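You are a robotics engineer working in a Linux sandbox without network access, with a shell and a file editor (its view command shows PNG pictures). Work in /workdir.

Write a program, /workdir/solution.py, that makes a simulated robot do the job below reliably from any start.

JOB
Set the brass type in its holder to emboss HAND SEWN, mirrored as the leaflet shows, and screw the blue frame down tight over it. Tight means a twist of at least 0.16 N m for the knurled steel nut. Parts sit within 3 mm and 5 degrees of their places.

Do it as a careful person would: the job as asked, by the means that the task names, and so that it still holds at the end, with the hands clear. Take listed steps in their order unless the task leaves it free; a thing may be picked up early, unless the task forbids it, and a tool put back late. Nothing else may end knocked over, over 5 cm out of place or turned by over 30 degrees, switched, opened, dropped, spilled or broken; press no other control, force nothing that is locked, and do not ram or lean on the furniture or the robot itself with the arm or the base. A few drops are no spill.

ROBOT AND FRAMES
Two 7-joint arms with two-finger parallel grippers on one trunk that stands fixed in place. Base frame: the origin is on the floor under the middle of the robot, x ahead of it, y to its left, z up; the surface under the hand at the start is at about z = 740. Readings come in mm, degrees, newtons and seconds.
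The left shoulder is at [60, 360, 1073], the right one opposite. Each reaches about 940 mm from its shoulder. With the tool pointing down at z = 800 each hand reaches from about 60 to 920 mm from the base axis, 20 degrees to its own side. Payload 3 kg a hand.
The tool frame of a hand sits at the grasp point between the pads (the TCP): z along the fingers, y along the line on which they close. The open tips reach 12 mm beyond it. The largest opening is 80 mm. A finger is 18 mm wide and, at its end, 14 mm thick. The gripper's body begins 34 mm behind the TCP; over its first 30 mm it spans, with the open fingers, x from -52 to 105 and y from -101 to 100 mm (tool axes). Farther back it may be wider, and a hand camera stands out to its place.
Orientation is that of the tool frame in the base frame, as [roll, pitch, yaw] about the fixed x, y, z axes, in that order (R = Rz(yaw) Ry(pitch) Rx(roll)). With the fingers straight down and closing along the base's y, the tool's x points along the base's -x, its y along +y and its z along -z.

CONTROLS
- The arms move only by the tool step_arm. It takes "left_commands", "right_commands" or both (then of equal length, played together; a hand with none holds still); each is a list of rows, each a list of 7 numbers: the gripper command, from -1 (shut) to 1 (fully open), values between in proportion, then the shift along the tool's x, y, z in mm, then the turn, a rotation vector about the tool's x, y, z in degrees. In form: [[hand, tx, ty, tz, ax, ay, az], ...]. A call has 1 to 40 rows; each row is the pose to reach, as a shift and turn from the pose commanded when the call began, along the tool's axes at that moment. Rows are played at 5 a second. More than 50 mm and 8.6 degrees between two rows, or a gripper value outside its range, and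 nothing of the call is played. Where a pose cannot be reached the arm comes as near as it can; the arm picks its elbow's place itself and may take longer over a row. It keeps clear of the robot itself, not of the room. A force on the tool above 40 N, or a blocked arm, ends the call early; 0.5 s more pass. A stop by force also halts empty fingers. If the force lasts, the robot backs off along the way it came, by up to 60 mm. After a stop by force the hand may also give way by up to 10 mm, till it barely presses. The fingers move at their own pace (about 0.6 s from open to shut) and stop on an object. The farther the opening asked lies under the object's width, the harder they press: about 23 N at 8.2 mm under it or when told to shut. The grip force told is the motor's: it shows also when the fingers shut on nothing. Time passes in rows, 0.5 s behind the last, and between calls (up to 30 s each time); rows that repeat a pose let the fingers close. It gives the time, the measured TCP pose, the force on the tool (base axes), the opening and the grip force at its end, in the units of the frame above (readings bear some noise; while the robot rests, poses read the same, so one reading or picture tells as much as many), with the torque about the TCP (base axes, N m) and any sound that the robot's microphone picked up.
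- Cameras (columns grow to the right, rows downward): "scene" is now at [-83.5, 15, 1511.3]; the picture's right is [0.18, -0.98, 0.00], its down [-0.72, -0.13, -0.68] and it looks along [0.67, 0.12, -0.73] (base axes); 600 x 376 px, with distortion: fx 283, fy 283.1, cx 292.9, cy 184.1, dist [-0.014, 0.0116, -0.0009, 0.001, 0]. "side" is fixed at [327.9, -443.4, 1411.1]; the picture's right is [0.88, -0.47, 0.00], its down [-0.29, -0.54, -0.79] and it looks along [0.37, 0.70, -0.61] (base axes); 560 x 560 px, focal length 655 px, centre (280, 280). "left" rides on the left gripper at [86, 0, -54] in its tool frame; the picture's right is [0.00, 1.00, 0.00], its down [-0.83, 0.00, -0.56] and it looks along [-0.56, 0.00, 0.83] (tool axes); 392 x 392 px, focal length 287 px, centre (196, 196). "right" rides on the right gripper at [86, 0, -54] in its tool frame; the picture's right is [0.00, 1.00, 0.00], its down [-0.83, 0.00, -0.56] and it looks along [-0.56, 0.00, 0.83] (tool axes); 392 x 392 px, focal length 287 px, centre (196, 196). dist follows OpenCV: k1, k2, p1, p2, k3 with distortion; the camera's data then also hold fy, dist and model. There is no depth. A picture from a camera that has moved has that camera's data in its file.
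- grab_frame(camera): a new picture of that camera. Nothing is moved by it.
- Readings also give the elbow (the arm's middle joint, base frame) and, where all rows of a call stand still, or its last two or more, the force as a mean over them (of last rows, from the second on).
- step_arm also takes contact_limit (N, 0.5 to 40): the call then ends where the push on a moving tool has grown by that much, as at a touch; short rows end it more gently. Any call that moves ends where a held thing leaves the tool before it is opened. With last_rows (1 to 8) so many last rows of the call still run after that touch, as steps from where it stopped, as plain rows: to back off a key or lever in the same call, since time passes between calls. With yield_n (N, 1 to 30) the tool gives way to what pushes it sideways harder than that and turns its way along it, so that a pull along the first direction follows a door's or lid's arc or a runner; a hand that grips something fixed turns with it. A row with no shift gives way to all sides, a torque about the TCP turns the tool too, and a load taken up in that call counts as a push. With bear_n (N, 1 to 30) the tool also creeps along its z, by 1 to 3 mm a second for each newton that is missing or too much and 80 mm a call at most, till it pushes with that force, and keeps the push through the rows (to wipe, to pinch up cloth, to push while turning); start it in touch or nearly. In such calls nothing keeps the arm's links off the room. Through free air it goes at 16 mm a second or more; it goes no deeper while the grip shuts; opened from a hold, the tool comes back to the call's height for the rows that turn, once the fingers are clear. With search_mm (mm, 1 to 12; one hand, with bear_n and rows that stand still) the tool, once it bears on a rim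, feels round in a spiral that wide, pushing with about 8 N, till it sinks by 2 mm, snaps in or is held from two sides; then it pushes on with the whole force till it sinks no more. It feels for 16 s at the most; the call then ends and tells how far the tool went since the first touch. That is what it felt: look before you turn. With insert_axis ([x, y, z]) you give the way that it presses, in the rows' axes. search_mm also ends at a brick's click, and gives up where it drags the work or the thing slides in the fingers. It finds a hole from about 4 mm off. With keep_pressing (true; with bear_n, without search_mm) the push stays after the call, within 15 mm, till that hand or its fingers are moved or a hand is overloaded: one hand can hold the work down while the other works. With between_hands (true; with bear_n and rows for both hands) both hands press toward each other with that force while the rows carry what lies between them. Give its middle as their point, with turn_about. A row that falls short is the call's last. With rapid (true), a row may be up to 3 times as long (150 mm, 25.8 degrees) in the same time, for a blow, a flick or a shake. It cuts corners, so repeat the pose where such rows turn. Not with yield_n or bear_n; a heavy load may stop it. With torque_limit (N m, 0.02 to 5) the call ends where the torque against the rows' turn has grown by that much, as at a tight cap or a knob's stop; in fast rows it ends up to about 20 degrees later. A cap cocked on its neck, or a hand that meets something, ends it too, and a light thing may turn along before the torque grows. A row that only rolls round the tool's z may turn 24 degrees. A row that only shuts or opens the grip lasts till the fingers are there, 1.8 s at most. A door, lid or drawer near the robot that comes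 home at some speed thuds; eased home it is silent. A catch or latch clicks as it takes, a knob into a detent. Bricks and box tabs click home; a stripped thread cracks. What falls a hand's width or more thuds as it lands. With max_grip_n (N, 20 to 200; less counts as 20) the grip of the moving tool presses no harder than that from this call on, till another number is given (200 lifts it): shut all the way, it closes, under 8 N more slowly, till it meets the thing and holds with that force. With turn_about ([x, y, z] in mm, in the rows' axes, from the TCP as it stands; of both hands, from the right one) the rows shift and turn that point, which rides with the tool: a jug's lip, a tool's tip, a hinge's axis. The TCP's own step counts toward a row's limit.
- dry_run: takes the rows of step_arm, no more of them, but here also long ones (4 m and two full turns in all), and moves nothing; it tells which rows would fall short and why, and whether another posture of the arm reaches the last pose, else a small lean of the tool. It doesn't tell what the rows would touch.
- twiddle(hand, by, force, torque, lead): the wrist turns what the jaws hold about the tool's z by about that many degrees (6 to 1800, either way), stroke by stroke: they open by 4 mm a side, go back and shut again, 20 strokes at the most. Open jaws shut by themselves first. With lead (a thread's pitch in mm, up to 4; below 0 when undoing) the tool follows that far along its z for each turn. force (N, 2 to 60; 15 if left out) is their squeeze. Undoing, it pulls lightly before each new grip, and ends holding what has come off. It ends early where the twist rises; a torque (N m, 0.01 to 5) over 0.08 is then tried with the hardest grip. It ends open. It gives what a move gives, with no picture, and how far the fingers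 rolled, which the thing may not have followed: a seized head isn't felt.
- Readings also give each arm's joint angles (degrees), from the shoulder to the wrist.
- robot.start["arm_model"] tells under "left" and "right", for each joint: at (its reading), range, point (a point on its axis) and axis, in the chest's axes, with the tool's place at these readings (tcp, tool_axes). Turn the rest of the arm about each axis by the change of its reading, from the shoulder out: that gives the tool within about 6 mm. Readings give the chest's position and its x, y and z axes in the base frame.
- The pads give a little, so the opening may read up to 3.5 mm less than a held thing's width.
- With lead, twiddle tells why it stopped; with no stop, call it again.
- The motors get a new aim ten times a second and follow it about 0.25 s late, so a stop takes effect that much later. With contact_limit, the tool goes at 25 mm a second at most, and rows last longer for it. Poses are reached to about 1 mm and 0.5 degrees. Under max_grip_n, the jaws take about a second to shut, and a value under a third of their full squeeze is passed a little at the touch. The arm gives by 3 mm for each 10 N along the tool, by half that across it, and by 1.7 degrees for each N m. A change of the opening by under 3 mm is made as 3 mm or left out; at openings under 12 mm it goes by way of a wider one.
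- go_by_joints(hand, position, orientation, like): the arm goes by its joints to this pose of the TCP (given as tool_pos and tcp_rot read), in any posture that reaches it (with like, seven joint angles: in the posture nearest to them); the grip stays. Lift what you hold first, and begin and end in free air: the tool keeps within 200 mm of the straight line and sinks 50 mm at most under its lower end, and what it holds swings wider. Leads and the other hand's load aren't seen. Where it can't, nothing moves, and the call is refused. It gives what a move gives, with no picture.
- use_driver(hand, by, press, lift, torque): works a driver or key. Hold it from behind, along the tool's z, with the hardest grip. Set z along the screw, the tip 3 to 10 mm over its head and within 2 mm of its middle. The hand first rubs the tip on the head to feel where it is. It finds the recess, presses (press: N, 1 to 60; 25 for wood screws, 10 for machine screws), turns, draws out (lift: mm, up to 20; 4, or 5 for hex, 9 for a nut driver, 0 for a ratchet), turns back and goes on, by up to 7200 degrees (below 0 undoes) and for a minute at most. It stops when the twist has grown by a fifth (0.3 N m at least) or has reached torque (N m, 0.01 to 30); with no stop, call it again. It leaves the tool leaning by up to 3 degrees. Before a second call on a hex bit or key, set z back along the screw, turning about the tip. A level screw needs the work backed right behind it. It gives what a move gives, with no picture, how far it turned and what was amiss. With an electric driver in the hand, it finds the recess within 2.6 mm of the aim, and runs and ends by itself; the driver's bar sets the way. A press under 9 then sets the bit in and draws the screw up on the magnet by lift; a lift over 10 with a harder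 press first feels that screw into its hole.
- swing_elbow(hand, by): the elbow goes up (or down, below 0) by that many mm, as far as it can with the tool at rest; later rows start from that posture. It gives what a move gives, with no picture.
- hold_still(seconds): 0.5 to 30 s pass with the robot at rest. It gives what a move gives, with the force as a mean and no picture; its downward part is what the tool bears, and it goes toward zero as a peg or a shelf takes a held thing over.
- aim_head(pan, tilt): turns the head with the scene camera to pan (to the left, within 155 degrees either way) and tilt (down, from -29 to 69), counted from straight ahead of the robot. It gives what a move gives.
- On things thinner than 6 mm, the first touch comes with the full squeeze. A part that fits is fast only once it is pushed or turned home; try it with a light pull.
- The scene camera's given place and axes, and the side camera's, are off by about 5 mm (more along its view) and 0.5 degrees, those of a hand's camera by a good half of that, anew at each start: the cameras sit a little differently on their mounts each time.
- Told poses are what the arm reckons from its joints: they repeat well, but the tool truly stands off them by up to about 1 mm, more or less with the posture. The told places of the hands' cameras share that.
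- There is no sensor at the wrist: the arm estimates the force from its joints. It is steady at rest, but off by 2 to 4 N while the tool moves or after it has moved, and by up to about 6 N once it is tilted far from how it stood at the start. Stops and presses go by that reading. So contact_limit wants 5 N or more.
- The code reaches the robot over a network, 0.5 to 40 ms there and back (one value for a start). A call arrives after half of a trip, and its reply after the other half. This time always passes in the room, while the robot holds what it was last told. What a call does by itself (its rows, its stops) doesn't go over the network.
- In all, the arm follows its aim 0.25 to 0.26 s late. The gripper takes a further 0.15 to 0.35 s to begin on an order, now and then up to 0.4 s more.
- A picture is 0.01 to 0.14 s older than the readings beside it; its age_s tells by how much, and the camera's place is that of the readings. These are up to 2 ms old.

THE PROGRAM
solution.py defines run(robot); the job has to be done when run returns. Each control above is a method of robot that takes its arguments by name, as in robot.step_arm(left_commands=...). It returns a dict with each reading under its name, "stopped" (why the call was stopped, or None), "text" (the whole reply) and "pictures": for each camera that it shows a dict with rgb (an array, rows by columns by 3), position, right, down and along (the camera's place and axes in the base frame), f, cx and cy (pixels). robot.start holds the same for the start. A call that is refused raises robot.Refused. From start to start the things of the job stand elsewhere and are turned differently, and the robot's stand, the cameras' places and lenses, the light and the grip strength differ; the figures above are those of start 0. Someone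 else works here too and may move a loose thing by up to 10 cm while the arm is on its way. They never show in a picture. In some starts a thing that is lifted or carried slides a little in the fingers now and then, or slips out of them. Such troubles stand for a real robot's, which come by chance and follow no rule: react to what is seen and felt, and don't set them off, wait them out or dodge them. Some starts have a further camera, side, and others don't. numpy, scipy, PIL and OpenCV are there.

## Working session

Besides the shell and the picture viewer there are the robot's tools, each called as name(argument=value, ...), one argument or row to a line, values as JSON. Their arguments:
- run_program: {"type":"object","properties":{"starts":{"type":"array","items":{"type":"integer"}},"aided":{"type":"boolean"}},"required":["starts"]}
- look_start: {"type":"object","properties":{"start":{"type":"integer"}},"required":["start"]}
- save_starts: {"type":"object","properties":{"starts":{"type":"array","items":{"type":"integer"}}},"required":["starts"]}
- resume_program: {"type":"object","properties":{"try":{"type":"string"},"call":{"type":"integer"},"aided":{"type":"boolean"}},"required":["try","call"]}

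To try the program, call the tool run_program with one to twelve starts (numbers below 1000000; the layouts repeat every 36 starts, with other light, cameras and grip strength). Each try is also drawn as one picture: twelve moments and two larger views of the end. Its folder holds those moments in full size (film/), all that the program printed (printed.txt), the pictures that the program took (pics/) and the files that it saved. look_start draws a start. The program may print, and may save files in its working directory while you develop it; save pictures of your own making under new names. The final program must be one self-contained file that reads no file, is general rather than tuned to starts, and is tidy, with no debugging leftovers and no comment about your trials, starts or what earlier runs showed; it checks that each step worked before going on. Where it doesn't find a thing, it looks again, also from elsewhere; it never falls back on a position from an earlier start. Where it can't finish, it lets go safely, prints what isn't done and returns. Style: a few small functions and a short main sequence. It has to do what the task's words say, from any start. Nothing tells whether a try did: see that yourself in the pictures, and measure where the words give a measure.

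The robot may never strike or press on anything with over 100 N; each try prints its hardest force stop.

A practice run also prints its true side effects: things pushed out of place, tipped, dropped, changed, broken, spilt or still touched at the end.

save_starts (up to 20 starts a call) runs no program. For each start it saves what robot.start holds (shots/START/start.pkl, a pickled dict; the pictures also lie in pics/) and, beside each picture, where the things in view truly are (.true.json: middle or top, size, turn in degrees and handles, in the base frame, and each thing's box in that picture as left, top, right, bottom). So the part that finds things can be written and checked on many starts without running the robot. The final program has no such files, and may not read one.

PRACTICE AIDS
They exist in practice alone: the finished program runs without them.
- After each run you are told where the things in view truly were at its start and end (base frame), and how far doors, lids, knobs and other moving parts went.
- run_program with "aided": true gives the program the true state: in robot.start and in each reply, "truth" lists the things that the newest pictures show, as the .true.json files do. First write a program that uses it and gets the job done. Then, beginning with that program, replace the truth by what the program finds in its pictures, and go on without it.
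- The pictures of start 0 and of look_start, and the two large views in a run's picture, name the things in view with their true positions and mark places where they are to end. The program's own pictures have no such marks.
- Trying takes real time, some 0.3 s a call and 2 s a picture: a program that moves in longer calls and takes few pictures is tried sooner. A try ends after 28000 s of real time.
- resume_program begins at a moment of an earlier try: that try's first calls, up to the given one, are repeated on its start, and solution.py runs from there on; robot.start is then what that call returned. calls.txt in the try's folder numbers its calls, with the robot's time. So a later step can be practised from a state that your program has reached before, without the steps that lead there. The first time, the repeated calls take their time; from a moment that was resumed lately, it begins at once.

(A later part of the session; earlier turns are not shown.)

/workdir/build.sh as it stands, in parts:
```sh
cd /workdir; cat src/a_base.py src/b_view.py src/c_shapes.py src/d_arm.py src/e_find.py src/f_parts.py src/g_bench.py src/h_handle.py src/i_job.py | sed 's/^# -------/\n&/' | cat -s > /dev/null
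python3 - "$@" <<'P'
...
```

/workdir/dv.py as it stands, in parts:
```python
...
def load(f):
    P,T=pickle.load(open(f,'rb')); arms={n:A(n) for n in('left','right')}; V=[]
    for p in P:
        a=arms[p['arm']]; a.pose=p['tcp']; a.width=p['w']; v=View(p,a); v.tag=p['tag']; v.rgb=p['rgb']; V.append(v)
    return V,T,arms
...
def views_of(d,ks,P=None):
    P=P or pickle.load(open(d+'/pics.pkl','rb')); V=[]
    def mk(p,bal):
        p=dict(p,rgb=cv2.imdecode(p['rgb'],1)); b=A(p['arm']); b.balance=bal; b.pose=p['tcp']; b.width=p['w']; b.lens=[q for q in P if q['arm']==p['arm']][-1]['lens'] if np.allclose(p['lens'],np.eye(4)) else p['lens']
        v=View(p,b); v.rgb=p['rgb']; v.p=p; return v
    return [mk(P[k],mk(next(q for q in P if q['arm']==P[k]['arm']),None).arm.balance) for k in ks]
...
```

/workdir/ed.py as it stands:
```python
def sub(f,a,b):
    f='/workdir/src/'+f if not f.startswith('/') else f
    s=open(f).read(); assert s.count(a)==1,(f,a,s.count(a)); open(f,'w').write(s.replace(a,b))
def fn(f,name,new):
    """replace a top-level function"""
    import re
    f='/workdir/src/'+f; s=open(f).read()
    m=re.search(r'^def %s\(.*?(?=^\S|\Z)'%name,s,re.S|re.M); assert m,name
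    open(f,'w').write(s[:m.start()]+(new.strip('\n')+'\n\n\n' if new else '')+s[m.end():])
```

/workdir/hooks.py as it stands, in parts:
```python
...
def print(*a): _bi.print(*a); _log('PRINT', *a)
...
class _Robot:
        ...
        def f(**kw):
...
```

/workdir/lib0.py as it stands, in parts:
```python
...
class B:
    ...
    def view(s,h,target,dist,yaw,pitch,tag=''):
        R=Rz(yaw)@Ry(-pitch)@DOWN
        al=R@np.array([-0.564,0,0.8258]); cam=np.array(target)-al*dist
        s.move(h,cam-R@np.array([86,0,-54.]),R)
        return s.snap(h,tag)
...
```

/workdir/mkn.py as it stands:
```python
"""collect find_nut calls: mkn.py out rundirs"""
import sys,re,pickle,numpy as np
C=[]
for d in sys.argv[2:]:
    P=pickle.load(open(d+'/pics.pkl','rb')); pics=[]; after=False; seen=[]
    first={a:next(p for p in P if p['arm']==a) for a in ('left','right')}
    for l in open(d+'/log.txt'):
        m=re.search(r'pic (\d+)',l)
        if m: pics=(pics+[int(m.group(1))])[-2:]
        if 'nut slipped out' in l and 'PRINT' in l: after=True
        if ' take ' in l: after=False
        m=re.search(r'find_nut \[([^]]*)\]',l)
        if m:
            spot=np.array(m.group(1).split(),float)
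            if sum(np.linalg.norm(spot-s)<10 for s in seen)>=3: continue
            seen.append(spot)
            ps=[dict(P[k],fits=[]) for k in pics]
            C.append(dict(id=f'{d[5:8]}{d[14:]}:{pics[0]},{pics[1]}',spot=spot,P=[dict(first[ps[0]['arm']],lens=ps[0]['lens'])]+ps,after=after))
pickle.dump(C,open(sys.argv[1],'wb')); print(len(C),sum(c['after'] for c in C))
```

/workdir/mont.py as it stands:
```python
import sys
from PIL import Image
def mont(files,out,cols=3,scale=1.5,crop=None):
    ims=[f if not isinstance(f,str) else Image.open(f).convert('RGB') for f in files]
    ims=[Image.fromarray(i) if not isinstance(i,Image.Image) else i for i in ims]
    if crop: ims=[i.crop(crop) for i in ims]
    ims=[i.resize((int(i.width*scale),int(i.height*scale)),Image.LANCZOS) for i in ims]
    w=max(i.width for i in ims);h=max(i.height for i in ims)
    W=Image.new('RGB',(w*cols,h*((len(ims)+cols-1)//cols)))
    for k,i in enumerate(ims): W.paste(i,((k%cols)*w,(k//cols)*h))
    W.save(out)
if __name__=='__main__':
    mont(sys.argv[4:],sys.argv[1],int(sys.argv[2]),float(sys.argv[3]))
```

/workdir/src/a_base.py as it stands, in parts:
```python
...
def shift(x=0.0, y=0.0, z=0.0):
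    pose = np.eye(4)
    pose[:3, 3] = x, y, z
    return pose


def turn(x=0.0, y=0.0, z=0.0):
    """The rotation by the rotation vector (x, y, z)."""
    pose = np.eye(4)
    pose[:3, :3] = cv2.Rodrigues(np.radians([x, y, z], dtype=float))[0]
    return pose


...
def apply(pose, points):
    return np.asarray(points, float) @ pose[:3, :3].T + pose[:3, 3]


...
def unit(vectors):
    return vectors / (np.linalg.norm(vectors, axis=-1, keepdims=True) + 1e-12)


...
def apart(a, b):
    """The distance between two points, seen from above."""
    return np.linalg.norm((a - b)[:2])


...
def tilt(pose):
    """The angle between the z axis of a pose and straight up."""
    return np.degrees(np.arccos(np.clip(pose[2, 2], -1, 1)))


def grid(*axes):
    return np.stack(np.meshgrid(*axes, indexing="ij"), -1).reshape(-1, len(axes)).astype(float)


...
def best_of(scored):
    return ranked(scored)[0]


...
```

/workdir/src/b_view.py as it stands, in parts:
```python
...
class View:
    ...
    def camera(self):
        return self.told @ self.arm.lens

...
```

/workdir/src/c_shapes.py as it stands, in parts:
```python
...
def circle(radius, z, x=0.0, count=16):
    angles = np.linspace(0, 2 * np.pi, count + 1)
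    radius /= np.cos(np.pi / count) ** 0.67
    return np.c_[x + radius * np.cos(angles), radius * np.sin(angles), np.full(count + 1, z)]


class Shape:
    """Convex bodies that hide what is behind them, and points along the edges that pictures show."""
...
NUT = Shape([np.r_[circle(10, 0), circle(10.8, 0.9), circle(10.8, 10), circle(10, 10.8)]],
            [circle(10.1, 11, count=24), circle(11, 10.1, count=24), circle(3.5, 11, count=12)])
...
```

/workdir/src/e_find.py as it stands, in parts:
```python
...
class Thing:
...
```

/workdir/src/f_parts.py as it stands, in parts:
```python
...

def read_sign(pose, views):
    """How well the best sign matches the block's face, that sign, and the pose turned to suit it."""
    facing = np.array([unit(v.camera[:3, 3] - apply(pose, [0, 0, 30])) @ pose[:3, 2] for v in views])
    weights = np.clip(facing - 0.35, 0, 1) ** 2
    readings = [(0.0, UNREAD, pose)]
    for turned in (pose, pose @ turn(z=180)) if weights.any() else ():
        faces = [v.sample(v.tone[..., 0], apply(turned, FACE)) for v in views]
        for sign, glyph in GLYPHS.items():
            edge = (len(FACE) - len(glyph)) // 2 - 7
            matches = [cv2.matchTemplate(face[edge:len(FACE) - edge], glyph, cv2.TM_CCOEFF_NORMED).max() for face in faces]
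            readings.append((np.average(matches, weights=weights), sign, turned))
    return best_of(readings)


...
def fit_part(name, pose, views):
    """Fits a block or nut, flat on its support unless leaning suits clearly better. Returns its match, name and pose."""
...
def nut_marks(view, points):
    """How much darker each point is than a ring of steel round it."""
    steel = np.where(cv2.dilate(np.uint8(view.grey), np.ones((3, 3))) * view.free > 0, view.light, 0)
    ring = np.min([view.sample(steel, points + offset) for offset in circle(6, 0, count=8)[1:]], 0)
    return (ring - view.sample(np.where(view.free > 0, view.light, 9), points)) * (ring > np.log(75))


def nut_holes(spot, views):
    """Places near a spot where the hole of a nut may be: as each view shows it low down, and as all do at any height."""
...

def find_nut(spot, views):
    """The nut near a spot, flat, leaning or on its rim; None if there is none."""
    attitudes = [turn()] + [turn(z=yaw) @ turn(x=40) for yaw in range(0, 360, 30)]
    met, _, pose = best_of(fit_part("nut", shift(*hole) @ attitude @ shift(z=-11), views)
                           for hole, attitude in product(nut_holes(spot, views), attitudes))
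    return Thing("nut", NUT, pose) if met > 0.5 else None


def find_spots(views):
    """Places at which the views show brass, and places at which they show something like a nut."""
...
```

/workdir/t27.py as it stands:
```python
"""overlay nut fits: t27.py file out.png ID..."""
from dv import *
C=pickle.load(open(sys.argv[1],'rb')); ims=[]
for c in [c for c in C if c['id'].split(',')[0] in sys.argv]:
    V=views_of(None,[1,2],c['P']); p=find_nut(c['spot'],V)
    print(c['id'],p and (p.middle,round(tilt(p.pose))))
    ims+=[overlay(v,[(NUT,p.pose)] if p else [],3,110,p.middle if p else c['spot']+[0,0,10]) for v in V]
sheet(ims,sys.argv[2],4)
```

View /workdir/v30.png

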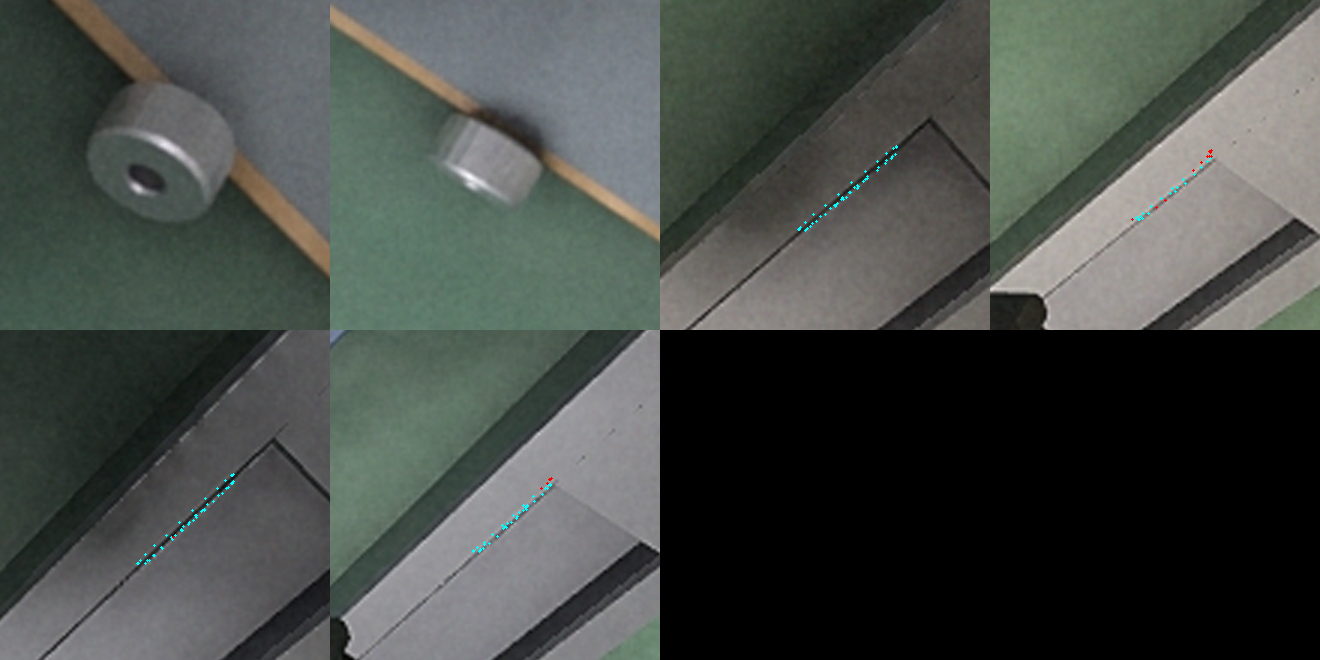

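```bash
cd /workdir && export OMP_NUM_THREADS=1 OPENBLAS_NUM_THREADS=1 && cat > t28.py <<'P'
from dv import *
import dv
C=pickle.load(open(sys.argv[1],'rb'))
C=[c for c in C if c['id'][:3]=='022' or c['after'] or c['id'][:6] in('020108','021157','021147','021161','020125','021144')][int(sys.argv[2])::2]
old=dv.NUT
sym=Shape([np.r_[circle(10, 0), circle(10.8, 0.9), circle(10.8, 10), circle(10, 10.8)]],
            [circle(10.1, 11, count=24), circle(11, 10.1, count=24), circle(3.5, 11, count=12),circle(11,0.9,count=24)])
for c in C:
    V=views_of(None,[1,2],c['P']); T={}
    for p in c['P'][1:]: T.update({tuple(t['centre']):t for t in p['truth'] if 'nut' in t['name']})
    T=[t for t in T.values() if apart(t['centre'],c['spot'])<55]
    out=[]
    for sh in (old,sym):
        dv.NUT=sh
        att = [turn()] + [turn(z=yaw) @ turn(x=lean) for yaw, lean in grid(range(0, 360, 30), (40, 85))]
        met,_,pose=best_of(fit_part("nut", shift(*hole) @ a @ shift(z=-11), V) for hole, a in product(nut_holes(c['spot'], V), att))
        mid=apply(pose,[0,0,5.5]); e=min([np.linalg.norm(t['centre']-mid) for t in T],default=99)
        out.append('%.2f e%4.1f t%3.0f'%(met,e,tilt(pose)))
    print(c['id'],*out,[(t['centre'][2],t['tilt']) for t in T],sep=' | ',flush=True)
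P
(python3 t28.py ncases.pkl 0 > /tmp/o0 & python3 t28.py ncases.pkl 1 > /tmp/o1; wait); cat /tmp/o0 /tmp/o1 | sort -t'|' -k3 | cut -c1-100
```

```text
022183:36,37 | 0.07 e99.0 t  0 | 0.07 e99.0 t  0 | []
022183:38,39 | 0.19 e99.0 t100 | 0.14 e99.0 t100 | []
021147:38,39 | 0.39 e99.0 t100 | 0.32 e99.0 t100 | []
022207:32,33 | 0.36 e99.0 t100 | 0.32 e99.0 t100 | []
022205:40,41 | 0.41 e99.0 t100 | 0.33 e99.0 t100 | []
022205:44,45 | 0.40 e99.0 t 89 | 0.34 e99.0 t 87 | []
022205:30,31 | 0.46 e99.0 t 87 | 0.37 e99.0 t 82 | []
022205:32,33 | 0.41 e99.0 t 88 | 0.37 e99.0 t 88 | []
021147:26,27 | 0.45 e99.0 t100 | 0.37 e99.0 t100 | []
022183:30,31 | 0.51 e99.0 t106 | 0.37 e99.0 t106 | []
021147:40,41 | 0.43 e99.0 t 89 | 0.38 e99.0 t 88 | []
022207:30,31 | 0.49 e99.0 t 90 | 0.38 e99.0 t 90 | []
022205:46,47 | 0.48 e99.0 t100 | 0.38 e99.0 t 91 | []
020108:66,67 | 0.44 e15.3 t 86 | 0.42 e 4.7 t100 | [(751.0, 45)]
020108:75,76 | 0.58 e99.0 t 92 | 0.44 e99.0 t 92 | []
022183:32,33 | 0.46 e99.0 t100 | 0.44 e99.0 t100 | []
022205:38,39 | 0.54 e99.0 t 99 | 0.47 e99.0 t100 | []
021157:30,31 | 0.60 e99.0 t100 | 0.48 e99.0 t100 | []
022205:34,35 | 0.59 e99.0 t100 | 0.50 e99.0 t101 | []
020141:133,134 | 0.57 e 1.3 t  5 | 0.54 e 1.7 t  3 | [(773.0, 0)]
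020141:171,172 | 0.58 e 1.5 t  3 | 0.55 e 1.3 t  3 | [(773.0, 0)]
020141:137,138 | 0.63 e 1.9 t  3 | 0.56 e 2.0 t  3 | [(773.0, 0)]
020141:118,119 | 0.59 e 1.8 t  4 | 0.56 e 2.3 t  2 | [(773.0, 0)]
020141:183,184 | 0.58 e 1.3 t  5 | 0.57 e 1.1 t  6 | [(773.0, 0)]
020141:135,136 | 0.62 e 1.5 t  4 | 0.57 e 1.5 t  4 | [(773.0, 0)]
020141:116,117 | 0.61 e 0.8 t  3 | 0.58 e 0.8 t  3 | [(773.0, 0)]
020141:147,148 | 0.59 e 1.5 t  4 | 0.59 e 1.4 t  5 | [(773.0, 0)]
020141:181,182 | 0.62 e 1.7 t  4 | 0.59 e 1.9 t  3 | [(773.0, 0)]
020141:154,155 | 0.63 e 2.3 t  3 | 0.59 e 2.7 t  2 | [(773.0, 0)]
020141:164,165 | 0.61 e 1.7 t  3 | 0.60 e 1.5 t  4 | [(773.0, 0)]
020141:128,129 | 0.60 e 1.7 t  2 | 0.60 e 1.6 t  2 | [(773.0, 0)]
020141:152,153 | 0.63 e 1.9 t  2 | 0.60 e 1.9 t  2 | [(773.0, 0)]
020129:115,116 | 0.70 e 0.8 t  2 | 0.62 e 0.5 t  3 | [(773.0, 0)]
020108:118,119 | 0.64 e 1.9 t  2 | 0.62 e 2.1 t  1 | [(773.0, 0)]
020141:169,170 | 0.64 e 1.7 t  3 | 0.62 e 2.2 t  2 | [(773.0, 0)]
020129:125,126 | 0.67 e 0.4 t  3 | 0.63 e 0.4 t  3 | [(773.0, 0)]
022212:44,45 | 0.70 e 0.9 t  0 | 0.65 e 0.9 t  0 | [(745.0, 0)]
022214:38,39 | 0.68 e 1.3 t  0 | 0.65 e 1.2 t  0 | [(745.0, 0)]
022215:40,41 | 0.69 e 1.2 t  0 | 0.65 e 1.2 t  0 | [(753.0, 0)]
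020129:120,121 | 0.68 e 1.4 t  1 | 0.65 e 1.2 t  2 | [(773.0, 0)]
020108:130,131 | 0.64 e 2.3 t  1 | 0.65 e 2.3 t  1 | [(773.0, 0)]
021147:28,29 | 0.74 e99.0 t100 | 0.65 e99.0 t100 | []
022204:98,99 | 0.71 e 2.1 t  0 | 0.66 e 2.1 t  0 | [(745.0, 0)]
022214:32,33 | 0.72 e 1.1 t  0 | 0.67 e 1.2 t  0 | [(745.0, 0)]
022191:44,45 | 0.73 e 1.3 t  0 | 0.67 e 1.3 t  0 | [(745.0, 0)]
022215:114,115 | 0.73 e 1.3 t  0 | 0.67 e 1.3 t  0 | [(753.0, 0)]
022204:32,33 | 0.75 e 2.4 t  0 | 0.67 e 2.5 t  0 | [(753.0, 0)]
022211:32,33 | 0.71 e 1.0 t  0 | 0.68 e 0.9 t  0 | [(753.0, 0)]
020129:110,111 | 0.71 e 0.9 t  1 | 0.68 e 0.9 t  1 | [(773.0, 0)]
022203:95,96 | 0.75 e 1.6 t  0 | 0.68 e 1.6 t  0 | [(745.0, 0)]
020108:29,30 | 0.72 e 1.7 t  0 | 0.68 e 1.7 t  0 | [(745.0, 0)]
022215:42,43 | 0.74 e 1.7 t  0 | 0.68 e 1.8 t  0 | [(753.0, 0)]
020125:25,26 | 0.72 e 0.9 t  0 | 0.69 e 0.9 t  0 | [(745.0, 0)]
022208:90,91 | 0.74 e 0.9 t  0 | 0.69 e 0.9 t  0 | [(745.0, 0)]
022211:113,114 | 0.73 e 0.9 t  0 | 0.69 e 0.9 t  0 | [(745.0, 0)]
022211:108,109 | 0.73 e 1.2 t  0 | 0.69 e 1.2 t  0 | [(745.0, 0)]
022204:42,43 | 0.74 e 2.4 t  0 | 0.69 e 2.4 t  0 | [(745.0, 0)]
022208:42,43 | 0.74 e 1.0 t  0 | 0.70 e 1.0 t  0 | [(753.0, 0)]
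021147:50,51 | 0.75 e 1.1 t  0 | 0.70 e 1.1 t  0 | [(753.0, 0)]
022203:42,43 | 0.75 e 1.3 t  0 | 0.70 e 1.3 t  0 | [(745.0, 0)]
022208:30,31 | 0.74 e 1.3 t  0 | 0.71 e 1.3 t  0 | [(745.0, 0)]
022205:42,43 | 0.75 e 0.8 t  0 | 0.72 e 0.8 t  0 | [(745.0, 0)]
022207:42,43 | 0.78 e 1.1 t  0 | 0.72 e 1.0 t  0 | [(745.0, 0)]
022211:42,43 | 0.79 e 1.1 t  0 | 0.72 e 1.1 t  0 | [(745.0, 0)]
021147:36,37 | 0.74 e 2.7 t  0 | 0.72 e 2.8 t  0 | [(745.0, 0)]
022212:32,33 | 0.77 e 1.2 t  0 | 0.73 e 1.2 t  0 | [(745.0, 0)]
022183:40,41 | 0.75 e 1.3 t  0 | 0.73 e 1.4 t  0 | [(745.0, 0)]
022203:44,45 | 0.77 e 1.7 t  0 | 0.73 e 1.7 t  0 | [(745.0, 0)]
020108:73,74 | 0.72 e 2.3 t 45 | 0.73 e 2.4 t 44 | [(751.0, 45)]
020108:39,40 | 0.72 e 2.5 t 44 | 0.73 e 2.4 t 45 | [(751.0, 45)]
022183:50,51 | 0.79 e 0.8 t  0 | 0.74 e 0.8 t  0 | [(753.0, 0)]
022198:34,35 | 0.78 e 1.2 t  0 | 0.74 e 1.2 t  0 | [(745.0, 0)]
022207:44,45 | 0.79 e 0.9 t  0 | 0.75 e 0.9 t  0 | [(745.0, 0)]
022191:42,43 | 0.76 e 1.2 t  0 | 0.76 e 1.2 t  0 | [(753.0, 0)]
022198:32,33 | 0.82 e 1.3 t  0 | 0.77 e 1.3 t  0 | [(745.0, 0)]
021157:32,33 | 0.80 e99.0 t 72 | 0.77 e99.0 t 72 | []
021157:36,37 | 0.79 e 1.0 t  0 | 0.79 e 1.0 t  0 | [(753.0, 0)]
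022205:52,53 | 0.80 e 1.2 t  0 | 0.79 e 1.2 t  0 | [(745.0, 0)]
022205:36,37 | 0.79 e99.0 t 71 | 0.80 e99.0 t 71 | []
```

```bash
cd /workdir && export OMP_NUM_THREADS=1 OPENBLAS_NUM_THREADS=1 && cat > t28.py <<'P'
from dv import *
C=pickle.load(open(sys.argv[1],'rb'))
C=[c for c in C if c['id'][:3]=='022' or c['after'] or c['id'][:6] in('020108','021157','021147','021161','020125','021144')][int(sys.argv[2])::2]
for c in C:
    V=views_of(None,[1,2],c['P']); T={}
    for p in c['P'][1:]: T.update({tuple(t['centre']):t for t in p['truth'] if 'nut' in t['name']})
    T=[t for t in T.values() if apart(t['centre'],c['spot'])<55]
    att = [turn()] + [turn(z=yaw) @ turn(x=lean) for yaw, lean in grid(range(0, 360, 30), (40, 85))]
    F=[fit_part("nut", shift(*hole) @ a @ shift(z=-11), V) for hole, a in product(nut_holes(c['spot'], V), att)]
    facing=lambda pose:max(unit(v.camera[:3,3]-pose[:3,3])@pose[:3,2] for v in V)
    F=[f for f in F if facing(f[2])>0.5]
    met,_,pose=best_of(F)
    mid=apply(pose,[0,0,5.5]); e=min([np.linalg.norm(t['centre']-mid) for t in T],default=99)
    print(c['id'],'%.2f e%4.1f t%3.0f'%(met,e,tilt(pose)),[round(float(nut_marks(v,apply(pose,grid([-1,0,1],[-1,0,1],[11]))[None]).max()),2) for v in V],[(t['centre'][2],t['tilt']) for t in T],sep=' | ',flush=True)
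P
(python3 t28.py ncases.pkl 0 > /tmp/o0 & python3 t28.py ncases.pkl 1 > /tmp/o1; wait); cat /tmp/o0 /tmp/o1 | sort -t'|' -k2 | cut -c1-100 | sed -n '14,30p;$p'; cat /tmp/o0 /tmp/o1 | grep -c e99
```

```text
021147:40,41 | 0.33 e99.0 t  0 | [0.03, -0.47] | []
022205:34,35 | 0.33 e99.0 t100 | [-0.0, -0.0] | []
022205:36,37 | 0.35 e99.0 t100 | [-0.0, -0.1] | []
021147:26,27 | 0.36 e99.0 t100 | [0.66, -0.0] | []
022205:44,45 | 0.37 e99.0 t 91 | [-0.09, -0.0] | []
021157:30,31 | 0.37 e99.0 t100 | [-0.0, -0.11] | []
022205:38,39 | 0.41 e99.0 t 54 | [-0.0, -0.05] | []
020108:66,67 | 0.42 e10.7 t100 | [-0.0, -0.0] | [(751.0, 45)]
022183:32,33 | 0.44 e99.0 t100 | [-0.0, -0.03] | []
020141:133,134 | 0.57 e 1.3 t  5 | [0.48, 1.11] | [(773.0, 0)]
020141:183,184 | 0.58 e 1.3 t  5 | [0.51, 1.08] | [(773.0, 0)]
020141:171,172 | 0.58 e 1.5 t  3 | [0.73, 0.97] | [(773.0, 0)]
020141:147,148 | 0.59 e 1.5 t  4 | [0.36, 0.98] | [(773.0, 0)]
020141:118,119 | 0.59 e 1.8 t  4 | [0.55, 1.01] | [(773.0, 0)]
020141:128,129 | 0.60 e 1.7 t  2 | [0.41, 1.12] | [(773.0, 0)]
020141:116,117 | 0.61 e 0.8 t  3 | [0.73, 1.1] | [(773.0, 0)]
020141:164,165 | 0.61 e 1.7 t  3 | [0.32, 1.07] | [(773.0, 0)]
022198:32,33 | 0.82 e 1.3 t  0 | [2.49, 2.14] | [(745.0, 0)]
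21
```

```bash
cd /workdir && python3 - <<'P'
from ed import *
fn('f_parts.py','find_nut','''
def find_nut(spot, views):
    """The nut near a spot, flat, leaning or on its rim; None if there is none that shows its face."""
    attitudes = [turn()] + [turn(z=yaw) @ turn(x=lean) for yaw, lean in grid(range(0, 360, 30), (40, 85))]
    fits = [fit_part("nut", shift(*hole) @ attitude @ shift(z=-11), views)
            for hole, attitude in product(nut_holes(spot, views), attitudes)]
    met, pose = best_of((met * (facing(pose, views).max() > 0.5), pose) for met, _, pose in fits)
    return Thing("nut", NUT, pose) if met > 0.5 else None
''')
sub('f_parts.py','''def read_sign(pose, views):''','''def facing(pose, views):
    """The cosine of the angle at which each view looks onto a part's face."""
    return np.array([unit(view.camera[:3, 3] - apply(pose, [0, 0, 20])) @ pose[:3, 2] for view in views])


def read_sign(pose, views):''')
sub('f_parts.py','''    facing = np.array([unit(v.camera[:3, 3] - apply(pose, [0, 0, 30])) @ pose[:3, 2] for v in views])
    weights = np.clip(facing - 0.35, 0, 1) ** 2
''','''    weights = np.clip(facing(pose, views) - 0.38, 0, 1) ** 2
''')
P
bash build.sh hooks.py exp2.py
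```

```text
(no output)
```

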